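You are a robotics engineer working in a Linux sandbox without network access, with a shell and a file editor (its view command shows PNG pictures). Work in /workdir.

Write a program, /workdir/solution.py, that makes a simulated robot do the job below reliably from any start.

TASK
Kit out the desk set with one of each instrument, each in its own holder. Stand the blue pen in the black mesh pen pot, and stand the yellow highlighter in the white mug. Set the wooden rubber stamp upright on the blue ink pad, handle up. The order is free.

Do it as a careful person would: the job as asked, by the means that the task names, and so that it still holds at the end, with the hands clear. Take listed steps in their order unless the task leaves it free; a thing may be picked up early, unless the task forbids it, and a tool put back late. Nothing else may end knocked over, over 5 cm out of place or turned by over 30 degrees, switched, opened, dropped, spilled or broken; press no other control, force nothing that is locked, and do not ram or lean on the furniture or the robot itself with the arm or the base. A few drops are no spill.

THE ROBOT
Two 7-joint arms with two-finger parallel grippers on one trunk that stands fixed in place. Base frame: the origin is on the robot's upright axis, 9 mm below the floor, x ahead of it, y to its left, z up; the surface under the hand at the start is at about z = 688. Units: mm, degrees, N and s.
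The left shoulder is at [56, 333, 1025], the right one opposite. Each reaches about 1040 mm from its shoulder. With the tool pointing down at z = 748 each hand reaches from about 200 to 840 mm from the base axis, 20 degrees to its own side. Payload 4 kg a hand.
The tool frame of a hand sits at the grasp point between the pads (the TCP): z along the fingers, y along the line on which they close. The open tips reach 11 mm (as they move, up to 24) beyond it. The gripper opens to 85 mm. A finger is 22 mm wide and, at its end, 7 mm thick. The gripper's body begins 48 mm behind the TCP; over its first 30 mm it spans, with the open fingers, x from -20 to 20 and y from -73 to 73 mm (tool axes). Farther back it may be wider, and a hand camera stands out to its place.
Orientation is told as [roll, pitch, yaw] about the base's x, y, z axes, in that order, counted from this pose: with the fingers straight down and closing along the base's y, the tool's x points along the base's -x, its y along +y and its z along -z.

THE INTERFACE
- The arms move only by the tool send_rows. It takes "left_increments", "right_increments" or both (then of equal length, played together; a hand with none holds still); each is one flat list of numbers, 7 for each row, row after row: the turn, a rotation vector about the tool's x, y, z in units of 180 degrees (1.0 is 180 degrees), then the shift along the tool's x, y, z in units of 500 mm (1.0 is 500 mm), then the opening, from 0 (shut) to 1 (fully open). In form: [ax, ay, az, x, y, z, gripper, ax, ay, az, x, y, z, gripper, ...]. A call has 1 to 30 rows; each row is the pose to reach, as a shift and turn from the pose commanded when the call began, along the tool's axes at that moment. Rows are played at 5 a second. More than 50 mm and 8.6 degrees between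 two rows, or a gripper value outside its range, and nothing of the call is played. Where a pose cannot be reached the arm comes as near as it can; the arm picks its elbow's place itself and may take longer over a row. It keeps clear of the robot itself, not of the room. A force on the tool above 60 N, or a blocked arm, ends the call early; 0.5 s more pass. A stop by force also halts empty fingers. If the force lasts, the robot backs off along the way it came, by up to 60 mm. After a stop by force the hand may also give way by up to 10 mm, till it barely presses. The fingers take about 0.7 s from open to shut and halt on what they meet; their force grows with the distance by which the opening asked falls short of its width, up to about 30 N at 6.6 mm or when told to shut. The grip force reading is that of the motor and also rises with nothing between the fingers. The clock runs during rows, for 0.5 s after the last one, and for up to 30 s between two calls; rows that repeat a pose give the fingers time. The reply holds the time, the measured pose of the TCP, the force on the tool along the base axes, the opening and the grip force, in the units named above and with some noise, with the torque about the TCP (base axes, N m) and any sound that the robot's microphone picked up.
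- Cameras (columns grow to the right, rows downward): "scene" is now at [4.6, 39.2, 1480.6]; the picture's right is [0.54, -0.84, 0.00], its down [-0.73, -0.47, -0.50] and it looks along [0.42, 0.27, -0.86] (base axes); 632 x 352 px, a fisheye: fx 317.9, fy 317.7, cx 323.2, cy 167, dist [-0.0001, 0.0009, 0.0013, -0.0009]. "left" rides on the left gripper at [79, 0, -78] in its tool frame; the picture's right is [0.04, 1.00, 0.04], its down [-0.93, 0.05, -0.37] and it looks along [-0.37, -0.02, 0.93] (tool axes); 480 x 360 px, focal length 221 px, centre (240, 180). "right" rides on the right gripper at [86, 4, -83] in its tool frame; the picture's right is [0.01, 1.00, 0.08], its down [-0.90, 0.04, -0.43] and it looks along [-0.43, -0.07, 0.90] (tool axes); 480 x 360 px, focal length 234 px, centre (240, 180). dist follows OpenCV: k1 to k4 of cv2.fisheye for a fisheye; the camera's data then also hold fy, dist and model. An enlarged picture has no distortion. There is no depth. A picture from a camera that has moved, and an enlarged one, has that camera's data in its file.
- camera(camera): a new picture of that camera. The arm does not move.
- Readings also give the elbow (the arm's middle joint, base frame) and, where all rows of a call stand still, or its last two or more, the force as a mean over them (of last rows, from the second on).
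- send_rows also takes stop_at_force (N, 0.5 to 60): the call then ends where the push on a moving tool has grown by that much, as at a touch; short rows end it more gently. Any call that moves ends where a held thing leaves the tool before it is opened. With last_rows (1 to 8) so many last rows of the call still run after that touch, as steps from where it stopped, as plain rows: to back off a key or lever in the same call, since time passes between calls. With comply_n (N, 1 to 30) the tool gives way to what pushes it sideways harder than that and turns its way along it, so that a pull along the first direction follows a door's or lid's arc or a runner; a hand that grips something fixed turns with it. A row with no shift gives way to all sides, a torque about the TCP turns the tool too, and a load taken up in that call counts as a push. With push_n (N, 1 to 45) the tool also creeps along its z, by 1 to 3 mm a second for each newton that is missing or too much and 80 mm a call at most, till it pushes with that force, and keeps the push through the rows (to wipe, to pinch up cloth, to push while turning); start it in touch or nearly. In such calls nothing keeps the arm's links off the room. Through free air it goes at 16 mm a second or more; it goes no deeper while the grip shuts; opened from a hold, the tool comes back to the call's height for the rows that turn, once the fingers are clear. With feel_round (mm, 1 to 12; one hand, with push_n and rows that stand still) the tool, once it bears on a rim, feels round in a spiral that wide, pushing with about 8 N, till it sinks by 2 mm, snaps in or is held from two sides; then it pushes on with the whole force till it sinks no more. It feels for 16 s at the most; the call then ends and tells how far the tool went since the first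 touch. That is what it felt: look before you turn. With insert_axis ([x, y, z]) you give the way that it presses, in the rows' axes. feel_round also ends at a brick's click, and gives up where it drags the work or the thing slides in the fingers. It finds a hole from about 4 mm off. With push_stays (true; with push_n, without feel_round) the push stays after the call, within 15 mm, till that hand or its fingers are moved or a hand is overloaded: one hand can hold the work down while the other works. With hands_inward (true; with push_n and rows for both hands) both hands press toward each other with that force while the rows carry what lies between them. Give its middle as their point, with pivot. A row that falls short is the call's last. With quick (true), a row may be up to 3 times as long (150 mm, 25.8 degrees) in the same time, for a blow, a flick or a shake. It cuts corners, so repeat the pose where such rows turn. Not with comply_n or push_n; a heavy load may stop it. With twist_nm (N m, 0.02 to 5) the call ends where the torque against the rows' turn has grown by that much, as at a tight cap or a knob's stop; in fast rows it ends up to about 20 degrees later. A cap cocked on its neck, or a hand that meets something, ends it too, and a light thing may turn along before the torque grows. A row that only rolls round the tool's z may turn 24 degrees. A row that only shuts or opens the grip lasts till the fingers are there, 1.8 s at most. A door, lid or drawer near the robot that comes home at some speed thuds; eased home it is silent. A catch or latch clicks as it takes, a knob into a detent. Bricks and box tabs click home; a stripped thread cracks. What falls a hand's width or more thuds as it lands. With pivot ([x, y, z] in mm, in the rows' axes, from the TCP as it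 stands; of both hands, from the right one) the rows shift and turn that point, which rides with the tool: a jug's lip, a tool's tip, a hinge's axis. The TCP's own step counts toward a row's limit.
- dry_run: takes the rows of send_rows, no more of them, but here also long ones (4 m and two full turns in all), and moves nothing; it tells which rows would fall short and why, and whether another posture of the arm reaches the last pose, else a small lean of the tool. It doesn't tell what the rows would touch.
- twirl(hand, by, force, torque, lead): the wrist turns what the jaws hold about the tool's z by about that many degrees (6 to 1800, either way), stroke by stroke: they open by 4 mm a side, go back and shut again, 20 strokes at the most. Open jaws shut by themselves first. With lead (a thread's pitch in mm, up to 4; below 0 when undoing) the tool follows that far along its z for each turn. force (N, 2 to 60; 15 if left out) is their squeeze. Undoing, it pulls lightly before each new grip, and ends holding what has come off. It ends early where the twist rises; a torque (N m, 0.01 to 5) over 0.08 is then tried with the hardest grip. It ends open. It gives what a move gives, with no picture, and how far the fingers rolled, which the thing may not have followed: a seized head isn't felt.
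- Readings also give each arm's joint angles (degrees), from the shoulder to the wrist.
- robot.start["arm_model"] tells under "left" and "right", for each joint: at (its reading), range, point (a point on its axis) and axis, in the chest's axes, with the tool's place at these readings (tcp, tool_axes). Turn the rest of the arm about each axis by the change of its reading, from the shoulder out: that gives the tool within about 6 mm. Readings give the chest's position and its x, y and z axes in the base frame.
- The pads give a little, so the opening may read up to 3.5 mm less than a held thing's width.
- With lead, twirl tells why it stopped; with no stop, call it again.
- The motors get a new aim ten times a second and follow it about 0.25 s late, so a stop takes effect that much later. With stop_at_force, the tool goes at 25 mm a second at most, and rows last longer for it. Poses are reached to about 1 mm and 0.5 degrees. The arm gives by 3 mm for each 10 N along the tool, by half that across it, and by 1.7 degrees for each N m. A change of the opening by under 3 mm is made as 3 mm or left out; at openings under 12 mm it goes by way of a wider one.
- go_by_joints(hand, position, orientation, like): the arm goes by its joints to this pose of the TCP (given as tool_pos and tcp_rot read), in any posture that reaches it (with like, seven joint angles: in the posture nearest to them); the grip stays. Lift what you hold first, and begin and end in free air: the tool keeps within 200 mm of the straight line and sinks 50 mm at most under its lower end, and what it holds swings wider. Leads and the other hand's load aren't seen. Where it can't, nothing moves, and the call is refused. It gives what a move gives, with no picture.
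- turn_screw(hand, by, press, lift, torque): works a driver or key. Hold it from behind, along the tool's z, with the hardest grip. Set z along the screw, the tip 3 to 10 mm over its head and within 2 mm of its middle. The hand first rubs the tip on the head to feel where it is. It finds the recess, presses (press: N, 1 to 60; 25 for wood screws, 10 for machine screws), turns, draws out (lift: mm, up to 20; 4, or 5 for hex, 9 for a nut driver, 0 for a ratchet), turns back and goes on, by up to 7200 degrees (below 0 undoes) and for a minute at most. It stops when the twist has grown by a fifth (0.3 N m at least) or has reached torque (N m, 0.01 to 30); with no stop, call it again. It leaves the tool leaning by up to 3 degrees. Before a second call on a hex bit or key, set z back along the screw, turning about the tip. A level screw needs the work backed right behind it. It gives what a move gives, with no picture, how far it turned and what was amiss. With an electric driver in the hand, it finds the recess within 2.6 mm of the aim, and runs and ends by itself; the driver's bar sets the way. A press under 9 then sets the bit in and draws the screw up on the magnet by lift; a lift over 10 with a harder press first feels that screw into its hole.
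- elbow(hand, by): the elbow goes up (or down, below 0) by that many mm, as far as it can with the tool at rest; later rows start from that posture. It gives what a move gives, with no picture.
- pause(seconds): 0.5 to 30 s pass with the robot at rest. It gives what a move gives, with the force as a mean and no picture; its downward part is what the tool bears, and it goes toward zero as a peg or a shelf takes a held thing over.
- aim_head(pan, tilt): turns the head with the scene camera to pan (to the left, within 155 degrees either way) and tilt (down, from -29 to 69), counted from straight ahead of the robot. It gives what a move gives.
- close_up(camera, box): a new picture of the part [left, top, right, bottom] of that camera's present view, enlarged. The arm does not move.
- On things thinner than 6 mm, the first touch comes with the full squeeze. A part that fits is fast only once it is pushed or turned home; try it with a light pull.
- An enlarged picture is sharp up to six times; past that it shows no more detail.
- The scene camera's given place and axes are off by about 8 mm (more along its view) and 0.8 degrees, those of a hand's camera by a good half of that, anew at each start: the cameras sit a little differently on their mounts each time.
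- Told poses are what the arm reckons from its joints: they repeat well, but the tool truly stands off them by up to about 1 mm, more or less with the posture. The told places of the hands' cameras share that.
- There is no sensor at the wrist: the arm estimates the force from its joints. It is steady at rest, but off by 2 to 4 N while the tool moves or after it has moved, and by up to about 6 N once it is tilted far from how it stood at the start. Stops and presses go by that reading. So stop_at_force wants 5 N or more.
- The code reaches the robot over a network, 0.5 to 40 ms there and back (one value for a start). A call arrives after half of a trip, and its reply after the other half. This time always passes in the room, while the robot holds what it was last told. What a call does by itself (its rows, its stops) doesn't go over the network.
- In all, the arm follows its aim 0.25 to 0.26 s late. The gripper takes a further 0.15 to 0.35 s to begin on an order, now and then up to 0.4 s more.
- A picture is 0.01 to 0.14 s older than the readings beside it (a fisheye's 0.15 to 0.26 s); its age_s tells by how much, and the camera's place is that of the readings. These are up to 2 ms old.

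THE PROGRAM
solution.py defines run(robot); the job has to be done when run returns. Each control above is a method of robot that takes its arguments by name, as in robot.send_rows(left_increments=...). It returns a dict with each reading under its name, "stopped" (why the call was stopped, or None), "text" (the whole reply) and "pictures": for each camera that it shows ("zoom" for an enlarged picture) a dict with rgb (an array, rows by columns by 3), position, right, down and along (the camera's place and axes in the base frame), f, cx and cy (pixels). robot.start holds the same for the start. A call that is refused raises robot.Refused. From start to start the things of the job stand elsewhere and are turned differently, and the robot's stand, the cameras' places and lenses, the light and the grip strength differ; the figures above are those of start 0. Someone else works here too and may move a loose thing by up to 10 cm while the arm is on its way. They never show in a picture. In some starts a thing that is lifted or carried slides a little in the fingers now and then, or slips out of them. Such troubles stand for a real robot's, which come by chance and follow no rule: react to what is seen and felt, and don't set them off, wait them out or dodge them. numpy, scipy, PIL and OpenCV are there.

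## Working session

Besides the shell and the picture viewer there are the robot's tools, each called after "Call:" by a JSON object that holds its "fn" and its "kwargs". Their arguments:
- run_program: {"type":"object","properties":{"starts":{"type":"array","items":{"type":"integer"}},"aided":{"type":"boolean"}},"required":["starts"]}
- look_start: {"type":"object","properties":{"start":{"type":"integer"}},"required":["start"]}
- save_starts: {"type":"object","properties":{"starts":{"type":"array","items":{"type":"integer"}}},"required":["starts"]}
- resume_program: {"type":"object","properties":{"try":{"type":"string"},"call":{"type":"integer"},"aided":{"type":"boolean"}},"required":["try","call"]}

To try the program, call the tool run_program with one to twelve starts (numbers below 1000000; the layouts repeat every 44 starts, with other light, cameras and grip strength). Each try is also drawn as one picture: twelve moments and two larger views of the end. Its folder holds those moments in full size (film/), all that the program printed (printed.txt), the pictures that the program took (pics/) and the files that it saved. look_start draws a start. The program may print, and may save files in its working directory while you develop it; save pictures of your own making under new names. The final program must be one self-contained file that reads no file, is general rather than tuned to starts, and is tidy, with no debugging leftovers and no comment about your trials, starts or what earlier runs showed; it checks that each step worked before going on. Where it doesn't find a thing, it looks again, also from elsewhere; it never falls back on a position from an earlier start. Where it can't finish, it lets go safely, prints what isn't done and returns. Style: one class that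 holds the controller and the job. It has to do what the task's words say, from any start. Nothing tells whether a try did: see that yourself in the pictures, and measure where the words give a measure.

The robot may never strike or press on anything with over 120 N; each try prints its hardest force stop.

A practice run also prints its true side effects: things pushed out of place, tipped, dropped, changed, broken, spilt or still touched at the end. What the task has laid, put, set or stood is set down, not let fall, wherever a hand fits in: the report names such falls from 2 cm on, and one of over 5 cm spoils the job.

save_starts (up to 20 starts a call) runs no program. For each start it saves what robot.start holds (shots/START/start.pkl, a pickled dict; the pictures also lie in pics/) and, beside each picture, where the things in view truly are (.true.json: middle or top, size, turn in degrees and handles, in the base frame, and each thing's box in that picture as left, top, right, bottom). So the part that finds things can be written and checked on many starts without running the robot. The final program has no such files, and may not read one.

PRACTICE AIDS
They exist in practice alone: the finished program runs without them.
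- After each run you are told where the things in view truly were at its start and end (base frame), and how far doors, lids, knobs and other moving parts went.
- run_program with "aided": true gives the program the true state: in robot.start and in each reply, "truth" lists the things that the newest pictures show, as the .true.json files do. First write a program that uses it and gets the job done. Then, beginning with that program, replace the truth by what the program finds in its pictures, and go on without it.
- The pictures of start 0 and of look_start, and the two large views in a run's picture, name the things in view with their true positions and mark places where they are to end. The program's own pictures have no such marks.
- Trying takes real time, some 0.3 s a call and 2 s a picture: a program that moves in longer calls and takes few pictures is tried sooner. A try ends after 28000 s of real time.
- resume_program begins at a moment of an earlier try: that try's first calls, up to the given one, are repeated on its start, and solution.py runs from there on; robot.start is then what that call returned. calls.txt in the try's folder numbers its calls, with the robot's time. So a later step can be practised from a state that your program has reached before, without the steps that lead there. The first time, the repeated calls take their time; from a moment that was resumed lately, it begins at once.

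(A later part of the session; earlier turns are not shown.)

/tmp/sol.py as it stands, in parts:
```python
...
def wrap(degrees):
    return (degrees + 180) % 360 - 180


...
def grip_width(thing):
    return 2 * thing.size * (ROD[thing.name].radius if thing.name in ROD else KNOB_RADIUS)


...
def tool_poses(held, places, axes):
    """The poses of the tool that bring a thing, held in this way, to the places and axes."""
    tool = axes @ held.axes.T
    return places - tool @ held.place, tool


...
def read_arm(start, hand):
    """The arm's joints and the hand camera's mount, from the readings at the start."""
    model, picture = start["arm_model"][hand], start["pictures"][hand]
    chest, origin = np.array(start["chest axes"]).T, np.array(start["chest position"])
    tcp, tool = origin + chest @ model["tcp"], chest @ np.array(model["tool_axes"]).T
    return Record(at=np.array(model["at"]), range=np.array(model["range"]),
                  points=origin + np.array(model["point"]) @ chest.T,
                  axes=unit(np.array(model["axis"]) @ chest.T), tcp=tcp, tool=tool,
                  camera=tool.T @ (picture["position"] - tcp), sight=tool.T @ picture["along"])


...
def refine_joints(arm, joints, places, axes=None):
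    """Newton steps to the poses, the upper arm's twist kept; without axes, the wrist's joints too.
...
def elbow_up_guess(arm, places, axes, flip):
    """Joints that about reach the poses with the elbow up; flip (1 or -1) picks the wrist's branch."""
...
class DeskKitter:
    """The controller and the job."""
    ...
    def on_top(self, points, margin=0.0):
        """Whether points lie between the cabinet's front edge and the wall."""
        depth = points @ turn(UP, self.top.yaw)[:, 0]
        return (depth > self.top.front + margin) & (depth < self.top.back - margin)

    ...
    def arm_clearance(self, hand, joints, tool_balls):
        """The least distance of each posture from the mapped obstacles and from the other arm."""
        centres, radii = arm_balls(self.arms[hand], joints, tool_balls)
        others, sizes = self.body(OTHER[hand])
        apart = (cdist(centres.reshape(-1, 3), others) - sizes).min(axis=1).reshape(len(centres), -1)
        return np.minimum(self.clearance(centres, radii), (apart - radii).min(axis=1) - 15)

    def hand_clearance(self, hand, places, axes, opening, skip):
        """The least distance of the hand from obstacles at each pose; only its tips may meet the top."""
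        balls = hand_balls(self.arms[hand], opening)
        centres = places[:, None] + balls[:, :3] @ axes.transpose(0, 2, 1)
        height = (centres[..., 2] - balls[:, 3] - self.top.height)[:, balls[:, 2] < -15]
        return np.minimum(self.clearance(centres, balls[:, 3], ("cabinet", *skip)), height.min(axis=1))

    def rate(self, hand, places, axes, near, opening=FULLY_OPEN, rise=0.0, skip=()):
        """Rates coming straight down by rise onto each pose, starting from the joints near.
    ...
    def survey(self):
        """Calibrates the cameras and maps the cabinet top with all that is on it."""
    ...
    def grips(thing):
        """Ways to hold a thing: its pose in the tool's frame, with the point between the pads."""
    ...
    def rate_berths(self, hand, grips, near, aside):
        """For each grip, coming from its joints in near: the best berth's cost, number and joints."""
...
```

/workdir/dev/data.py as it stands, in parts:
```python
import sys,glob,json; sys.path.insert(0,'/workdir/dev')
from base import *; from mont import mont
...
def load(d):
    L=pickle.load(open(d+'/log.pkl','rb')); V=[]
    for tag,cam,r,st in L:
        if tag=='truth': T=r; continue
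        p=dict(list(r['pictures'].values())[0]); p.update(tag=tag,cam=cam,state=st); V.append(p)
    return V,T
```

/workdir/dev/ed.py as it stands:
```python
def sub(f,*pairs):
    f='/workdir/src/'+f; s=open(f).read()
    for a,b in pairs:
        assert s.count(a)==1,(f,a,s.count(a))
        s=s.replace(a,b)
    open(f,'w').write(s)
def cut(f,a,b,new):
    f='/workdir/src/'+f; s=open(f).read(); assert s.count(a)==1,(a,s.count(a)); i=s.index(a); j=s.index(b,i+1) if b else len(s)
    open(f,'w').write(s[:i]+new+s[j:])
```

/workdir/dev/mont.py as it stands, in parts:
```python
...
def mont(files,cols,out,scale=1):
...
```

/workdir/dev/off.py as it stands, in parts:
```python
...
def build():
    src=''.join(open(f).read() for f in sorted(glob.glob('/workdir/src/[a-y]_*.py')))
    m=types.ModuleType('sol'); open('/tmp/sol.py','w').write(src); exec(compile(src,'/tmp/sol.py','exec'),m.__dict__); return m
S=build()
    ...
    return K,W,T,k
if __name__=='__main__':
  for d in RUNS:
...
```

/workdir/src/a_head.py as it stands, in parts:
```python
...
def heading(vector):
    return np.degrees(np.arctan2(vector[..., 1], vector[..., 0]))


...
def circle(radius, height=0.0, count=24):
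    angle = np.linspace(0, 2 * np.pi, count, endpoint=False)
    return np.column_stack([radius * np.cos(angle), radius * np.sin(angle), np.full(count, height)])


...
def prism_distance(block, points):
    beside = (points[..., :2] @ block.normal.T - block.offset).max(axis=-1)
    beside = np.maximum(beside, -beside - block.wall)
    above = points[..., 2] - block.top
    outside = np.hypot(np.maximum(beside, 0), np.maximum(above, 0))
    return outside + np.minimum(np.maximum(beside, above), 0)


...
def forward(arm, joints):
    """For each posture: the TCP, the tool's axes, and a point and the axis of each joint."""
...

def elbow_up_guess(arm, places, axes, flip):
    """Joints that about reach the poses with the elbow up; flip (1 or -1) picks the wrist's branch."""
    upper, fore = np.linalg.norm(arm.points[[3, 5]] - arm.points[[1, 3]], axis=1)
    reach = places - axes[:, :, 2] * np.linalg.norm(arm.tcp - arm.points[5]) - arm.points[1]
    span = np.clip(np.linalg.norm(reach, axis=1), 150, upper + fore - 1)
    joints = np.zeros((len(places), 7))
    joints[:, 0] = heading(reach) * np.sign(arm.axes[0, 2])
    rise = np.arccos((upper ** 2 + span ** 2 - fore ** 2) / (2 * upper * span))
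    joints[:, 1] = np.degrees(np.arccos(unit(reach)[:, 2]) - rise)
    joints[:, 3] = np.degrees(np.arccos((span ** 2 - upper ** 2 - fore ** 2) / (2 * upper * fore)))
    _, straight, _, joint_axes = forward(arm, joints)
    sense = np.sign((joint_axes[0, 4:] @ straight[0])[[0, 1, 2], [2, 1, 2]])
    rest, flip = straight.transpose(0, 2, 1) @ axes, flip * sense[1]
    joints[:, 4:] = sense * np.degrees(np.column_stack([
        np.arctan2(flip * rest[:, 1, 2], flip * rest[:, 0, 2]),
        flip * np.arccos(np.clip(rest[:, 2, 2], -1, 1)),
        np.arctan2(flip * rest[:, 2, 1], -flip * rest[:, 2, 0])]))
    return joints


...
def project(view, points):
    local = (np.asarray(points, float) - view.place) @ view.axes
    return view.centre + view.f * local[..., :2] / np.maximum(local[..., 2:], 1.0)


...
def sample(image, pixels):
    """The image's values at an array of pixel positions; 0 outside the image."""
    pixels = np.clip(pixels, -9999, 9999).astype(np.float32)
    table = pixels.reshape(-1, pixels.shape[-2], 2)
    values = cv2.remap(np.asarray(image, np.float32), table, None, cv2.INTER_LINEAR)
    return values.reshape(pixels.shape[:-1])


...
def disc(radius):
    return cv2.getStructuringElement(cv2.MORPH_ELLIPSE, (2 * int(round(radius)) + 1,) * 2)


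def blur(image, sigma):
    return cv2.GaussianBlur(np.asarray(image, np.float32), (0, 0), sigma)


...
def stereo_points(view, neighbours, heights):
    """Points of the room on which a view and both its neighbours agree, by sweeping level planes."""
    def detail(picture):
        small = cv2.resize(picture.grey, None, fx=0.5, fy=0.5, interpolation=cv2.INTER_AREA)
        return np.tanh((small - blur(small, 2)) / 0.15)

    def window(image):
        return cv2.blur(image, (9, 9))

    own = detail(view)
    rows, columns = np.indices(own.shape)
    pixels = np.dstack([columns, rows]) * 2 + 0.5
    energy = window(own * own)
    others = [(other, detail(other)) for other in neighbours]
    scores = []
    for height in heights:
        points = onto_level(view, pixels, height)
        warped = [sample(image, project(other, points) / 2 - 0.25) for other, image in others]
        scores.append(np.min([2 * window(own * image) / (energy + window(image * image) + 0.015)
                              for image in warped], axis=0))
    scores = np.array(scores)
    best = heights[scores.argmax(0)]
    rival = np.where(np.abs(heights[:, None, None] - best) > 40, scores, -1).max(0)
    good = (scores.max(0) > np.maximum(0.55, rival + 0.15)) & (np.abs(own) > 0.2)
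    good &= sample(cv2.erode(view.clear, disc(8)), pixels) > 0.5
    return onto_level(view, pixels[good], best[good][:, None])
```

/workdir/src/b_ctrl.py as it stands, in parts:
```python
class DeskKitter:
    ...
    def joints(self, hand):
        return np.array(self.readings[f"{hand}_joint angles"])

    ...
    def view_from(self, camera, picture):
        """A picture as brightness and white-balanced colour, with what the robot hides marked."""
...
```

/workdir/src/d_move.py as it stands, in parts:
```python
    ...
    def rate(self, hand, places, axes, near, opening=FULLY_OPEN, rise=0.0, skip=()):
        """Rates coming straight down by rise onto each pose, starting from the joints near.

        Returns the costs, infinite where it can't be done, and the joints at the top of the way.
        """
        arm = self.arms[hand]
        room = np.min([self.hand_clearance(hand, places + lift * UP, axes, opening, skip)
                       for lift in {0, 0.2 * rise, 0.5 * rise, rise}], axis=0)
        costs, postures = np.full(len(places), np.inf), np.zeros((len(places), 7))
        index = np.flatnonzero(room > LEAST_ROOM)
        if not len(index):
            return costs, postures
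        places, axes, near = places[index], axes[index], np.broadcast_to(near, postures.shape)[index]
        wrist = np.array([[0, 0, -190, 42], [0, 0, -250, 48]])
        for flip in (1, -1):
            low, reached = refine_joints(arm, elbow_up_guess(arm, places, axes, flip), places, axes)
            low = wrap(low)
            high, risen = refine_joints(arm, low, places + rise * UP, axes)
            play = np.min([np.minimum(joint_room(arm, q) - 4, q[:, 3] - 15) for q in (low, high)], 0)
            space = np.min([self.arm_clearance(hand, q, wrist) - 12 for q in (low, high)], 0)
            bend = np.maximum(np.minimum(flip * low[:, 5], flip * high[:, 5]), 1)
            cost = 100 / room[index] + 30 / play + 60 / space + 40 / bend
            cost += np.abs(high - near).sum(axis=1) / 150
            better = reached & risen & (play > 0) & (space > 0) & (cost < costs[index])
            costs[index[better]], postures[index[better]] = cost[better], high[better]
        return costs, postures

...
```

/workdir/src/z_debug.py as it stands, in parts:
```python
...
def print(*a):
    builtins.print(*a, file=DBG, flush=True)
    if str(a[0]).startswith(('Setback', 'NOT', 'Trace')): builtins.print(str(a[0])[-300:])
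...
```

```bash
cd /workdir && cat > dev/replay.py <<'E'
import sys,glob,types,pickle,time,os,cv2,numpy as np
sys.path.insert(0,'/workdir/dev'); from mont import mont
np.set_printoptions(precision=1,suppress=True,linewidth=200)
def build():
    src=''.join(open(f).read() for f in sorted(glob.glob('/workdir/src/[a-y]_*.py')))
    m=types.ModuleType('sol'); open('/tmp/sol.py','w').write(src); exec(compile(src,'/tmp/sol.py','exec'),m.__dict__); return m
S=build()
class Ref(Exception): pass
def dec(r):
    r=dict(r); r['pictures']={k:dict(p,rgb=cv2.imdecode(p['rgb'],1)) for k,p in r['pictures'].items()}; return r
class Replay:
    Refused=Ref
    def __init__(s,d): s.start,s.L=pickle.load(open(f'/workdir/runs/{d}/log.pkl','rb')); s.i=0
    def __getattr__(s,n):
        def f(**kw):
            m,k,r=s.L[s.i]; s.i+=1; assert m==n,(s.i,m,n)
            if isinstance(r,str): raise Ref(r)
            return dec(r)
        return f
def state(K): return {k:v for k,v in vars(K).items() if k!='robot'}
def restore(d):
    K=object.__new__(S.DeskKitter); vars(K).update(d); return K
def draw(K,title=''):
    im=np.full((330,640,3),255,np.uint8); px=lambda P:np.round(np.c_[960-np.array(P)[:,1],1000-np.array(P)[:,0]]/3).astype(np.int32)
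    for n,bs in K.obstacles.items():
        for b in bs: cv2.polylines(im,[px(b.outline)],True,(0,0,255) if n=='clutter' else (0,0,0))
    cv2.putText(im,title+str([int(b.top-K.top.height) for b in K.obstacles['clutter']]),(5,15),0,.5,(255,0,0)); return im
if __name__=='__main__':
    os.makedirs('/workdir/maps',exist_ok=True); out=[]
    for d in sys.argv[1:]:
        K=S.DeskKitter(Replay(d)); K.survey(); K.readings.pop('pictures'); pickle.dump(state(K),open('/workdir/maps/'+d.split('start')[1]+'.pkl','wb')); out.append(draw(K,d))
    mont(out,3,'/workdir/dev/m1.png')
E
python3 -W ignore dev/replay.py 014_start0 015_start{1..8}
cat > dev/t4.py <<'E'
from replay import *
K=restore(pickle.load(open(f'/workdir/maps/{sys.argv[1]}.pkl','rb'))); th=K.things[sys.argv[2]]
if th.name!='stamp': K.obstacles.pop('stamp')
for h in S.SIDE:
  arm=K.arms[h]
  for g in K.grips(th)[:14]:
    p,R=S.tool_poses(g,th.place,th.axes); p,R=p[None],R[None]; o=S.grip_width(th)+22
    s=f"{h[0]} {g.cost:4.1f} room {K.hand_clearance(h,p,R,o,[th.name])[0]:5.1f}"
    for flip in(1,-1):
        q,ok=S.refine_joints(arm,S.elbow_up_guess(arm,p,R,flip),p,R); q=S.wrap(q)
        if flip==1: s+=f" {ok[0]} {q[0].round().astype(int)} sp {K.arm_clearance(h,q,np.array([[0,0,-190,42],[0,0,-250,48]]))[0]:.0f}"
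    c,q=K.rate(h,p,R,np.zeros(7),o,75,[th.name]); print(s,c,K.rate_berths(h,[g],q,False)[0],K.rate_berths(h,[g],q,True)[0])
E
python3 -W ignore dev/t4.py 7 highlighter; python3 -W ignore dev/t4.py 0 pen
```

```text
l  0.9 room  -7.3 False [ 48 105   0 -19 -31 125 129] sp 46 [inf] [13.9] [10.4]
l  0.0 room  20.0 False [ 49 104   0 -19 -28 121 128] sp 56 [inf] [14.9] [9.4]
l  0.9 room  14.1 False [ 51 102   0 -19 -24 117 127] sp 62 [inf] [17.6] [8.7]
l  1.8 room  -4.5 False [ 53 101   0 -19 -20 114 126] sp 69 [inf] [21.8] [8.2]
l  2.6 room -22.7 False [ 55 100   0 -19 -16 110 125] sp 60 [inf] [28.] [8.5]
l  2.4 room -27.2 True [  89   71    0   72   64   55 -133] sp -38 [inf] [14.2] [10.4]
l  1.5 room -36.1 True [  86   68    0   72   57   50 -125] sp -32 [inf] [15.9] [9.4]
l  2.4 room -36.2 True [  83   66    0   71   49   47 -115] sp -14 [inf] [19.1] [8.6]
l  3.2 room -29.0 True [  80   65    0   70   38   45 -103] sp 9 [inf] [23.9] [8.2]
l  4.1 room -39.2 True [ 76  64   0  67  27  46 -91] sp 1 [inf] [31.] [8.5]
l 30.0 room -32.0 True [ 62  74   0  40   0  66 122] sp -17 [inf] [inf] [8.]
l 30.0 room -14.1 False [ 54 101   0 -19 -19 113 126] sp 66 [inf] [35.2] [8.2]
l 30.0 room -17.0 True [ 62  74   0  40   0  66 -58] sp -17 [inf] [inf] [8.]
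l 30.0 room -60.4 True [ 72  67   0  62  33  46 -90] sp -57 [inf] [inf] [8.7]
r  0.9 room  -7.3 True [  3  69   0  77  -5  82 176] sp -35 [inf] [14.1] [12.7]
r  0.0 room  20.0 True [  3  64   0  85  -5  72 176] sp -5 [inf] [15.] [10.5]
r  0.9 room  14.0 True [  4  59   0  93  -5  62 176] sp 28 [inf] [17.8] [9.4]
r  1.8 room  -4.6 True [  5  54   0 101  -5  51 175] sp 57 [inf] [22.2] [8.5]
r  2.6 room -22.6 True [  5  51   0 109  -5  40 175] sp 71 [inf] [28.8] [7.3]
r  2.4 room -27.2 True [ 84 116   0 167 131 100  81] sp -37 [inf] [14.5] [12.6]
r  1.5 room -37.7 True [ 62 117   0 173 136 120  95] sp -32 [inf] [16.] [10.5]
r  2.4 room -36.2 True [ 44 103   0 173 152 118 124] sp -14 [inf] [19.3] [9.4]
r  3.2 room -30.1 True [ 31  79   0 168 165  89 148] sp -4 [inf] [24.3] [8.5]
r  4.1 room -39.2 True [ 23  61   0 161 170  61 159] sp -23 [inf] [31.9] [7.3]
r 30.0 room -31.8 True [  8  44   0 129   0   6 167] sp -9 [inf] [inf] [8.1]
r 30.0 room -14.1 True [  5  53   0 104  -5  47 175] sp 62 [inf] [35.6] [7.9]
r 30.0 room -17.0 True [  8  44   0 129   0   6 -13] sp -9 [inf] [inf] [7.7]
r 30.0 room -60.4 True [ 17  55   0 152 169  51 168] sp -57 [inf] [inf] [7.5]
l  0.9 room -22.6 True [   6   71    0   70    3   87 -177] sp -50 [inf] [9.3] [9.9]
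l  0.0 room   4.3 True [   5   65    0   79    3   77 -177] sp -21 [inf] [9.8] [8.9]
l  0.9 room  29.4 True [   5   60    0   88    3   67 -177] sp 12 [inf] [10.6] [8.2]
l  1.8 room  32.1 True [   5   55    0   96    3   56 -177] sp 47 [inf] [11.3] [7.7]
l  2.6 room  34.2 True [   4   51    0  104    3   45 -177] sp 78 [inf] [12.6] [7.2]
l  2.4 room -38.9 True [ -50  132    0  172 -118  133  -79] sp -58 [inf] [10.6] [9.9]
l  1.5 room -14.1 False [ -29  135    0  180 -114  153  -84] sp -46 [inf] [11.2] [8.9]
l  2.4 room -17.7 True [ -17   99    0  173 -162  123 -147] sp -64 [inf] [12.] [8.2]
l  3.2 room -22.4 True [ -10   71    0  166 -171   83 -163] sp -47 [inf] [13.3] [7.7]
l  4.1 room -22.2 True [  -6   55    0  159 -173   53 -169] sp -13 [inf] [15.4] [7.2]
l 30.0 room  23.2 True [   3   43    0  125    0   12 -172] sp 46 [inf] [15.6] [inf]
l 30.0 room  32.7 True [   5   54    0   99    3   53 -177] sp 59 [inf] [12.1] [7.5]
l 30.0 room  36.8 True [  3  43   0 125   0  12   8] sp 46 [10.9] [13.3] [inf]
l 30.0 room  -2.3 True [  -2   50    0  148 -173   43 -175] sp -13 [inf] [45.2] [7.6]
r  0.9 room -22.6 False [ 45 105   0 -19 -37 118 117] sp 27 [inf] [9.6] [9.9]
r  0.0 room   4.3 False [ 47 103   0 -19 -33 115 116] sp 45 [inf] [10.1] [9.3]
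r  0.9 room  29.4 False [ 49 102   0 -19 -28 112 115] sp 61 [inf] [10.7] [9.]
r  1.8 room  32.1 False [ 51 100   0 -19 -23 109 113] sp 76 [inf] [11.4] [8.7]
r  2.6 room  34.2 False [ 54  99   0 -19 -18 107 112] sp 91 [inf] [12.1] [8.2]
r  2.4 room -38.9 True [  87   85    0   31   49   78 -115] sp -74 [inf] [10.9] [9.9]
r  1.5 room -14.1 True [  85   81    0   35   43   73 -111] sp -46 [inf] [11.5] [9.2]
r  2.4 room -17.7 True [  82   79    0   37   36   70 -107] sp -15 [inf] [12.1] [9.]
r  3.2 room -22.4 True [  79   77    0   38   29   68 -101] sp 19 [inf] [13.3] [8.7]
r  4.1 room -22.2 True [ 76  76   0  38  22  67 -95] sp 12 [inf] [14.9] [8.2]
r 30.0 room  17.2 True [ 61  87   0   6   0  86 109] sp 54 [inf] [13.3] [8.]
r 30.0 room  32.7 False [ 52 100   0 -19 -21 108 113] sp 81 [inf] [12.] [8.5]
r 30.0 room  36.8 True [ 61  87   0   7   0  86 -71] sp 54 [inf] [13.2] [7.4]
r 30.0 room  -2.3 True [ 71  78   0  34  27  67 -92] sp -5 [inf] [41.9] [8.6]
```

View /workdir/dev/m1.png

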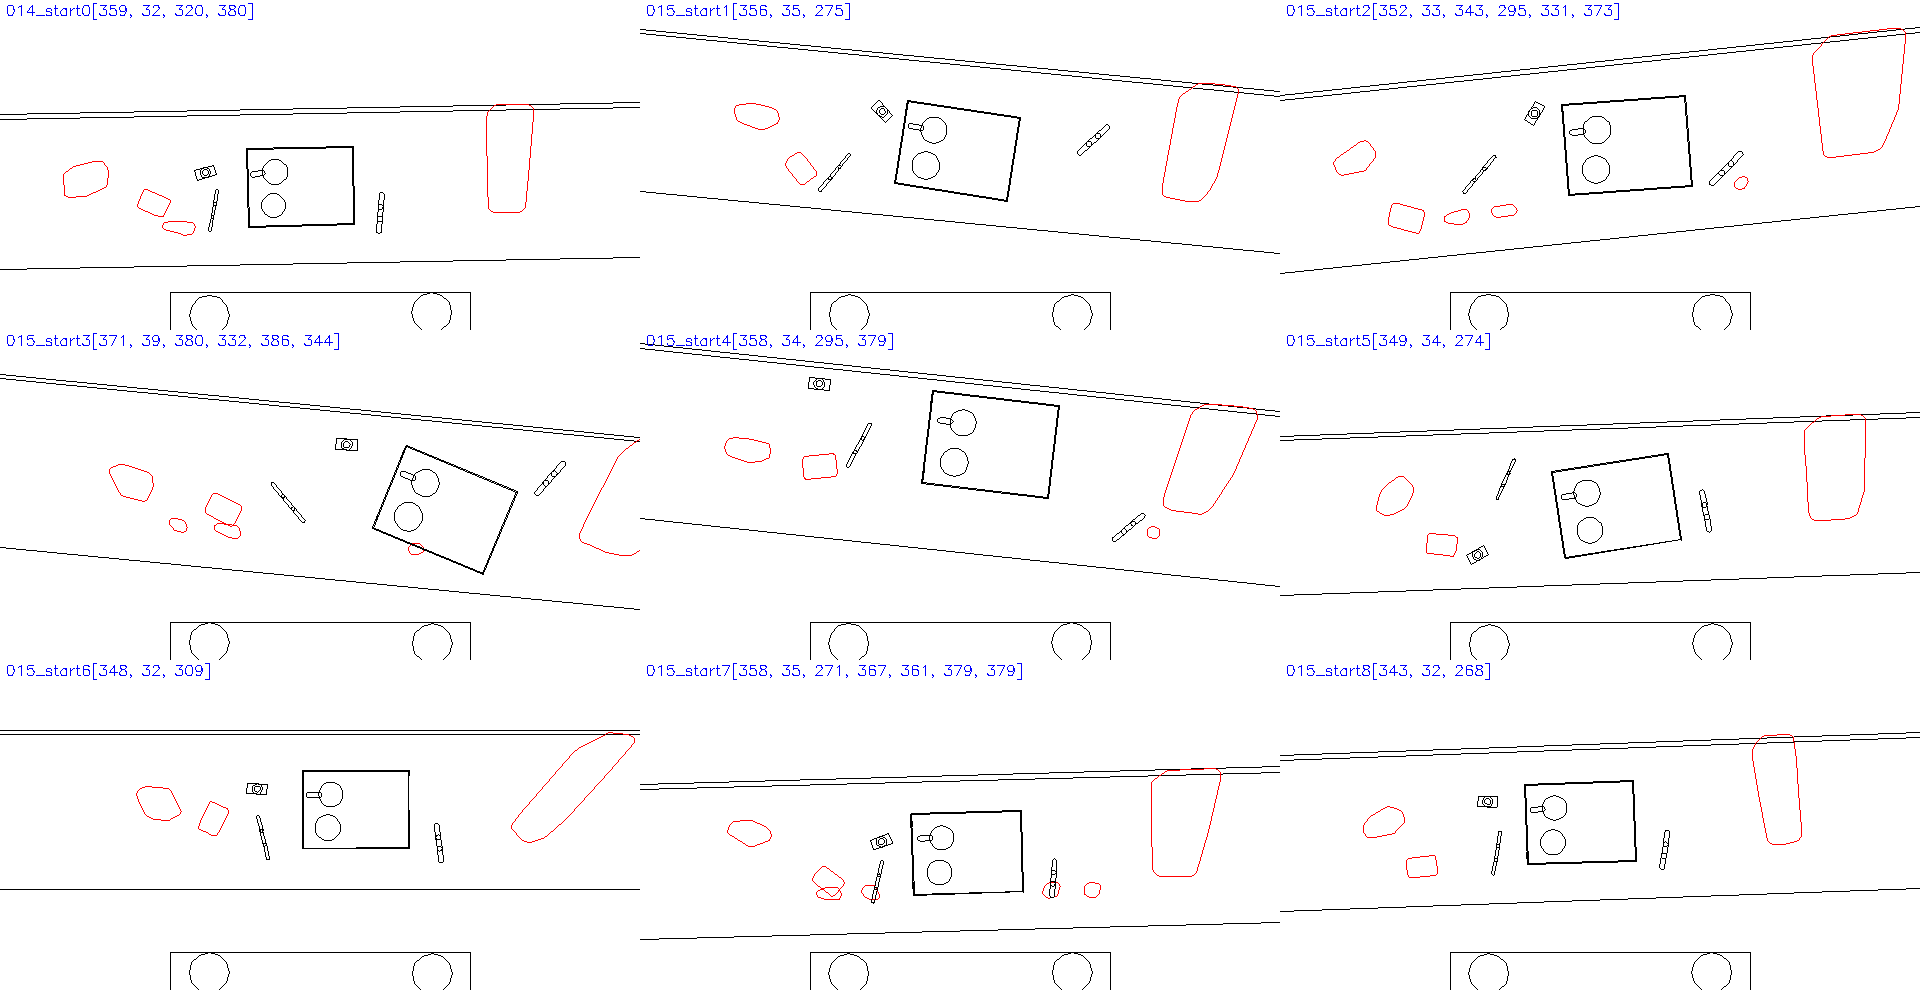

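```bash
cd /workdir && python3 - <<'E'
import sys; sys.path.insert(0,'dev')
from ed import *
sub('a_head.py',("def elbow_up_guess(arm, places, axes, flip):","def elbow_up_guess(arm, places, axes, swivel, flip):"),
("    joints[:, 3] = np.degrees(np.arccos((span","    joints[:, 2] = swivel\n    joints[:, 3] = np.degrees(np.arccos((span"),
("    _, straight, _, joint_axes = forward(arm, joints)\n","""    wrist = forward(arm, joints)[2][:, 5]
    joints[:, 0] += wrap(heading(reach) - heading(wrist - arm.points[1])) * np.sign(arm.axes[0, 2])
    _, straight, _, joint_axes = forward(arm, joints)
"""),
("    joints[:, 0] = heading(reach) * np.sign(arm.axes[0, 2])\n",""),
("joints[:, 0] += wrap","joints[:, 0] = wrap"),
("""        return np.tanh((small - blur(small, 2)) / 0.15)
""","""        return np.tanh((small - blur(small, 2)) / 0.15) * cv2.erode(picture.clear, disc(8))[::2, ::2]
"""),
("    good &= sample(cv2.erode(view.clear, disc(8)), pixels) > 0.5\n",""))
sub('d_move.py',("for flip in (1, -1):","for swivel, flip in product((0, 22, -22), (1, -1)):"),
("            low, reached = refine_joints(arm, elbow_up_guess(arm, places, axes, flip), places, axes)\n","            guess = elbow_up_guess(arm, places, axes, swivel, flip)\n            low, reached = refine_joints(arm, guess, places, axes)\n"),
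("sum(axis=1) / 150\n","sum(axis=1) / 100 + abs(swivel) / 20\n"))
E
cat >> dev/replay.py <<'E'
def views_of(d,K=None):
    st,L=pickle.load(open(f'/workdir/runs/{d}/log.pkl','rb'))
    K=K or restore(pickle.load(open('/workdir/maps/'+d.split('start')[1]+'.pkl','rb'))); K.readings=st; V=[]; T={}
    for i,(n,kw,r) in enumerate(L,1):
        if isinstance(r,str): continue
        for t in r.get('truth') or []: T[t['name']+('_top' if 'top' in t else '')]=t
        if n in('camera','close_up'):
            p=list(dec(r)['pictures'].values())[0]
            if 'dist' in p: continue
            v=K.view_from(kw['camera'],p); v.rgb=p['rgb']; v.i=i; v.plain=n=='camera'; v.T=dict(T); v.readings=K.readings; V.append(v)
        else: K.readings=r
    return K,V
E
python3 - <<'E'
s=open('/workdir/dev/replay.py').read(); i=s.index("if __name__"); j=s.index("def views_of")
open('/workdir/dev/replay.py','w').write(s[:i]+s[j:]+s[i:j])
E
cat > dev/t5.py <<'E'
from replay import *
out=[]
for d in ['014_start0']+[f'015_start{k}' for k in range(1,9)]:
    K,V=views_of(d); h=K.top.height
    scans=[[v for v in V if v.plain and v.camera==c][2:10] for c in S.SIDE]
    levels = h + np.r_[-700, -450, -300, -200, -130, -80, -40, np.arange(-12, 370, 6)]
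    P=np.vstack([np.c_[p,np.full(len(p),k+10*j)] for j,s in enumerate(scans) for k in range(1,7) for p in [S.stereo_points(s[k],(s[k-1],s[k+1]),levels)]])
    P=P[K.on_top(P[:,:3],15)&(P[:,2]>h+125)&(S.prism_distance(K.obstacles['clutter'][0],P[:,:3])>25)]
    t=S.cKDTree(P[:,:2]); _,g=S.connected_components(t.sparse_distance_matrix(t,18))
    print(d,V[-1].T.get('surface cleaner',{}).get('centre'))
    for l in np.flatnonzero(np.bincount(g)>15):
        c=P[g==l]; print('   ',len(c),c[:,:2].mean(0),np.percentile(c[:,2]-h,[5,50,95,100]).round(),dict(zip(*[x.astype(int).tolist() for x in np.unique(c[:,3],return_counts=True)])))
    if d[-1] in '0237':
        for k in (2,5):
            v=scans[0][k]; im=v.rgb[...,::-1].copy(); im[...,2][v.clear<.5]=120
            for u in S.project(v,P[P[:,3]==k][:,:3]).astype(int): cv2.circle(im,tuple(u),1,(0,255,255))
            out.append(im)
mont(out,4,'/workdir/dev/m2.png')
E
python3 -W ignore dev/t5.py
```

```text
014_start0 [468.0, 692.0, 813.0]
    1279 [470.1 693.8] [138. 234. 246. 312.] {2: 70, 3: 294, 4: 357, 5: 285, 6: 273}
    41 [319.5 285.8] [348. 360. 366. 366.] {2: 30, 3: 6, 4: 5}
    82 [317.5 411.2] [348. 354. 366. 366.] {4: 69, 5: 13}
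    21 [313.7 528.1] [342. 354. 354. 354.] {6: 21}
015_start1 [650.0, 605.0, 829.0]
    1461 [655.1 607.1] [210. 258. 258. 270.] {1: 25, 2: 173, 3: 362, 4: 301, 5: 284, 6: 316}
015_start2 [522.0, 733.0, 921.0]
    79 [371.7 280.2] [312. 324. 330. 330.] {2: 79}
    654 [516.2 727.7] [144. 246. 282. 288.] {4: 19, 5: 152, 6: 483}
    154 [348.7 419. ] [300. 306. 318. 324.] {4: 154}
    57 [ 438.3 -287. ] [359. 360. 366. 366.] {12: 57}
    82 [ 452.2 -424.4] [360. 366. 366. 366.] {14: 82}
    37 [ 468.2 -568.7] [335. 366. 366. 366.] {16: 37}
015_start3 [540.0, 554.0, 903.0]
    1526 [547.2 562.3] [216. 276. 282. 318.] {2: 15, 3: 132, 4: 383, 5: 414, 6: 582}
    170 [397.4 266.3] [360. 360. 366. 366.] {2: 170}
    52 [ 344.2 -285. ] [324. 330. 336. 336.] {12: 52}
    42 [ 327.3 -406.6] [312. 324. 324. 330.] {14: 40, 15: 1, 16: 1}
015_start4 [642.0, 632.0, 902.0]
    1351 [646.7 640.8] [216. 276. 282. 282.] {4: 100, 5: 595, 6: 656}
015_start5 [496.0, 614.0, 833.0]
    1903 [500.5 613.9] [132. 252. 258. 258.] {1: 42, 2: 218, 3: 513, 4: 421, 5: 386, 6: 323}
015_start6 [567.0, 484.0, 818.0]
    2347 [573.  489.3] [204. 252. 258. 300.] {1: 459, 2: 364, 3: 362, 4: 321, 5: 392, 6: 449}
015_start7 [480.0, 625.0, 806.0]
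    1161 [484.1 630.7] [210. 246. 252. 264.] {2: 7, 3: 211, 4: 300, 5: 322, 6: 321}
    43 [304.  266.1] [324. 330. 353. 354.] {2: 26, 3: 17}
    28 [299.8 390.8] [318. 333. 352. 354.] {4: 15, 5: 13}
    31 [297.1 522.9] [300. 306. 324. 324.] {6: 31}
    32 [ 308.5 -269.3] [360. 366. 366. 366.] {12: 15, 13: 17}
    24 [ 268.7 -403. ] [366. 366. 366. 366.] {14: 24}
    19 [ 305.8 -397.7] [360. 366. 366. 366.] {15: 19}
015_start8 [508.0, 645.0, 804.0]
    1285 [513.7 642.4] [181. 240. 252. 252.] {2: 36, 3: 227, 4: 346, 5: 335, 6: 341}
```

View /workdir/dev/m2.png

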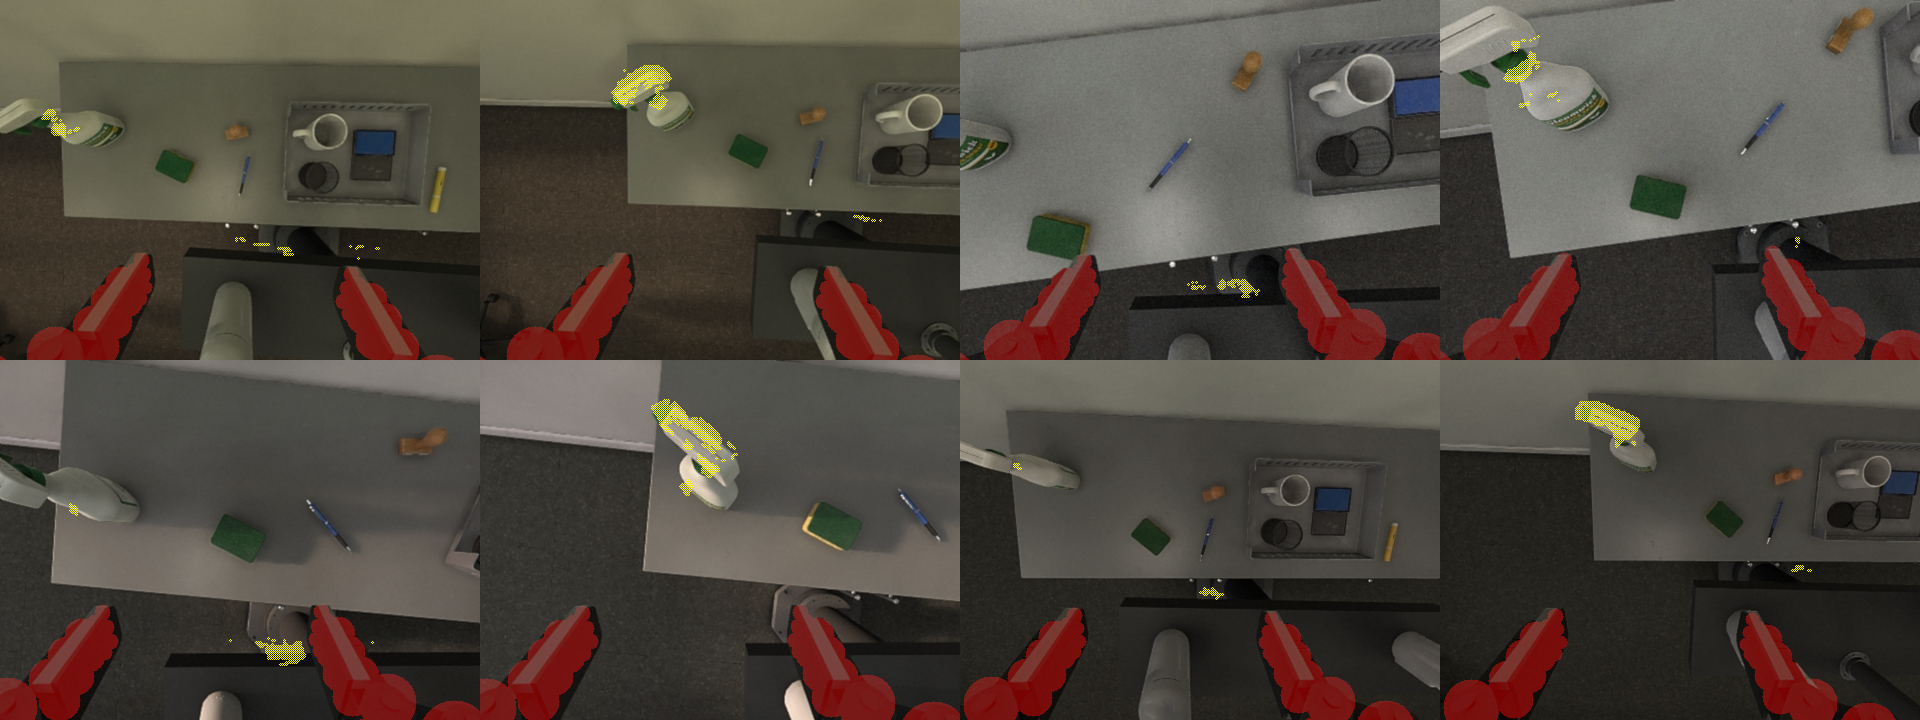

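```bash
cd /workdir && cat > dev/rel.py <<'E'
import pickle,sys,re,numpy as np
for d in sys.argv[1:]:
    st,L=pickle.load(open(f'/workdir/runs/{d}/log.pkl','rb')); name=None
    for line in open(f'/workdir/runs/{d}/dbg.txt'):
        m=re.match(r'#\d+ t\d+ plan\S* (\w+)',line)
        if m: name=m[1]
        m=re.match(r'#(\d+) t\d+ let_go',line)
        if m and name!='stamp':
            i=int(m[1]); o=[]
            for j in list(range(i-3,i+1))+[len(L)-3]:
                r=L[j][2]; T={t['name']:t for t in r.get('truth',[])}; c=T.get('pen pot' if name=='pen' else 'mug')
                if name in T and c:
                    t=T[name]; a=np.radians(c['yaw']); C=np.array(c['centre'][:2])-np.array([np.cos(a),np.sin(a)])*(c['size'][0]-c['size'][1])/2
                    o.append(f"{(np.array(t['centre'][:2])-C).round().astype(int)} t{t['tilt']} y{t['yaw']:.0f} f{t['foot_top_z'][0]-c['foot_top_z'][0]:.0f}")
            print(d,name,' | '.join(o))
E
python3 dev/rel.py 014_start0 015_start{1..8}; grep -h "plan(" runs/015_start*/dbg.txt | grep " pen " | cut -c1-100
```

```text
#313 t349 plan(1.3s) pen left cost 21.0 gripcost 1.5 pitch 49 open 32 aside False q [  10.   63.    
#238 t250 plan(0.4s) pen left cost 22.7 gripcost 2.6 pitch 70 open 32 aside False q [   9.   46.    
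#357 t435 plan(0.7s) pen left cost 20.2 gripcost 2.4 pitch 56 open 32 aside False q [  56.   37.    
#423 t557 plan(0.7s) pen left cost 19.3 gripcost 1.5 pitch 49 open 32 aside False q [  59.   49.    
#489 t676 plan(0.5s) pen left cost 20.0 gripcost 1.8 pitch 63 open 32 aside False q [ 18.  46.   0. 
#569 t809 plan(0.5s) pen left cost 20.3 gripcost 2.6 pitch 70 open 32 aside False q [ 21.  43.   0. 
#622 t905 plan(0.5s) pen left cost 20.2 gripcost 2.6 pitch 70 open 32 aside False q [ 21.  44.   0. 
#260 t262 plan(0.5s) pen left cost 33.4 gripcost 2.6 pitch 70 open 32 aside False q [ -6.  34.   0. 
#278 t328 plan(0.5s) pen left cost 26.8 gripcost 2.4 pitch 56 open 31 aside False q [ -8.  35.   0. 
#319 t405 plan(0.5s) pen left cost 26.4 gripcost 2.4 pitch 56 open 31 aside False q [ -8.  35.   0. 
#360 t482 plan(0.5s) pen left cost 26.8 gripcost 2.4 pitch 56 open 31 aside False q [-10.  35.   0. 
#301 t348 plan(1.5s) pen right cost 21.2 gripcost 1.5 pitch 49 open 31 aside False q [ 70.  49.   0.
#289 t354 plan(0.3s) pen right cost 35.4 gripcost 0.9 pitch 56 open 31 aside False q [ 47.  80.   0.
#342 t469 plan(0.6s) pen right cost 31.2 gripcost 0.9 pitch 56 open 31 aside False q [ 46.  67.   0.
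#242 t259 plan(0.5s) pen right cost 24.0 gripcost 3.2 pitch 63 open 31 aside False q [ 75.  71.   0.Traceback (most recent call last):
  File "/workdir/dev/rel.py", line 4, in <module>
    for line in open(f'/workdir/runs/{d}/dbg.txt'):
                ~~~~^^^^^^^^^^^^^^^^^^^^^^^^^^^^^^
FileNotFoundError: [Errno 2] No such file or directory: '/workdir/runs/014_start0/dbg.txt'
```

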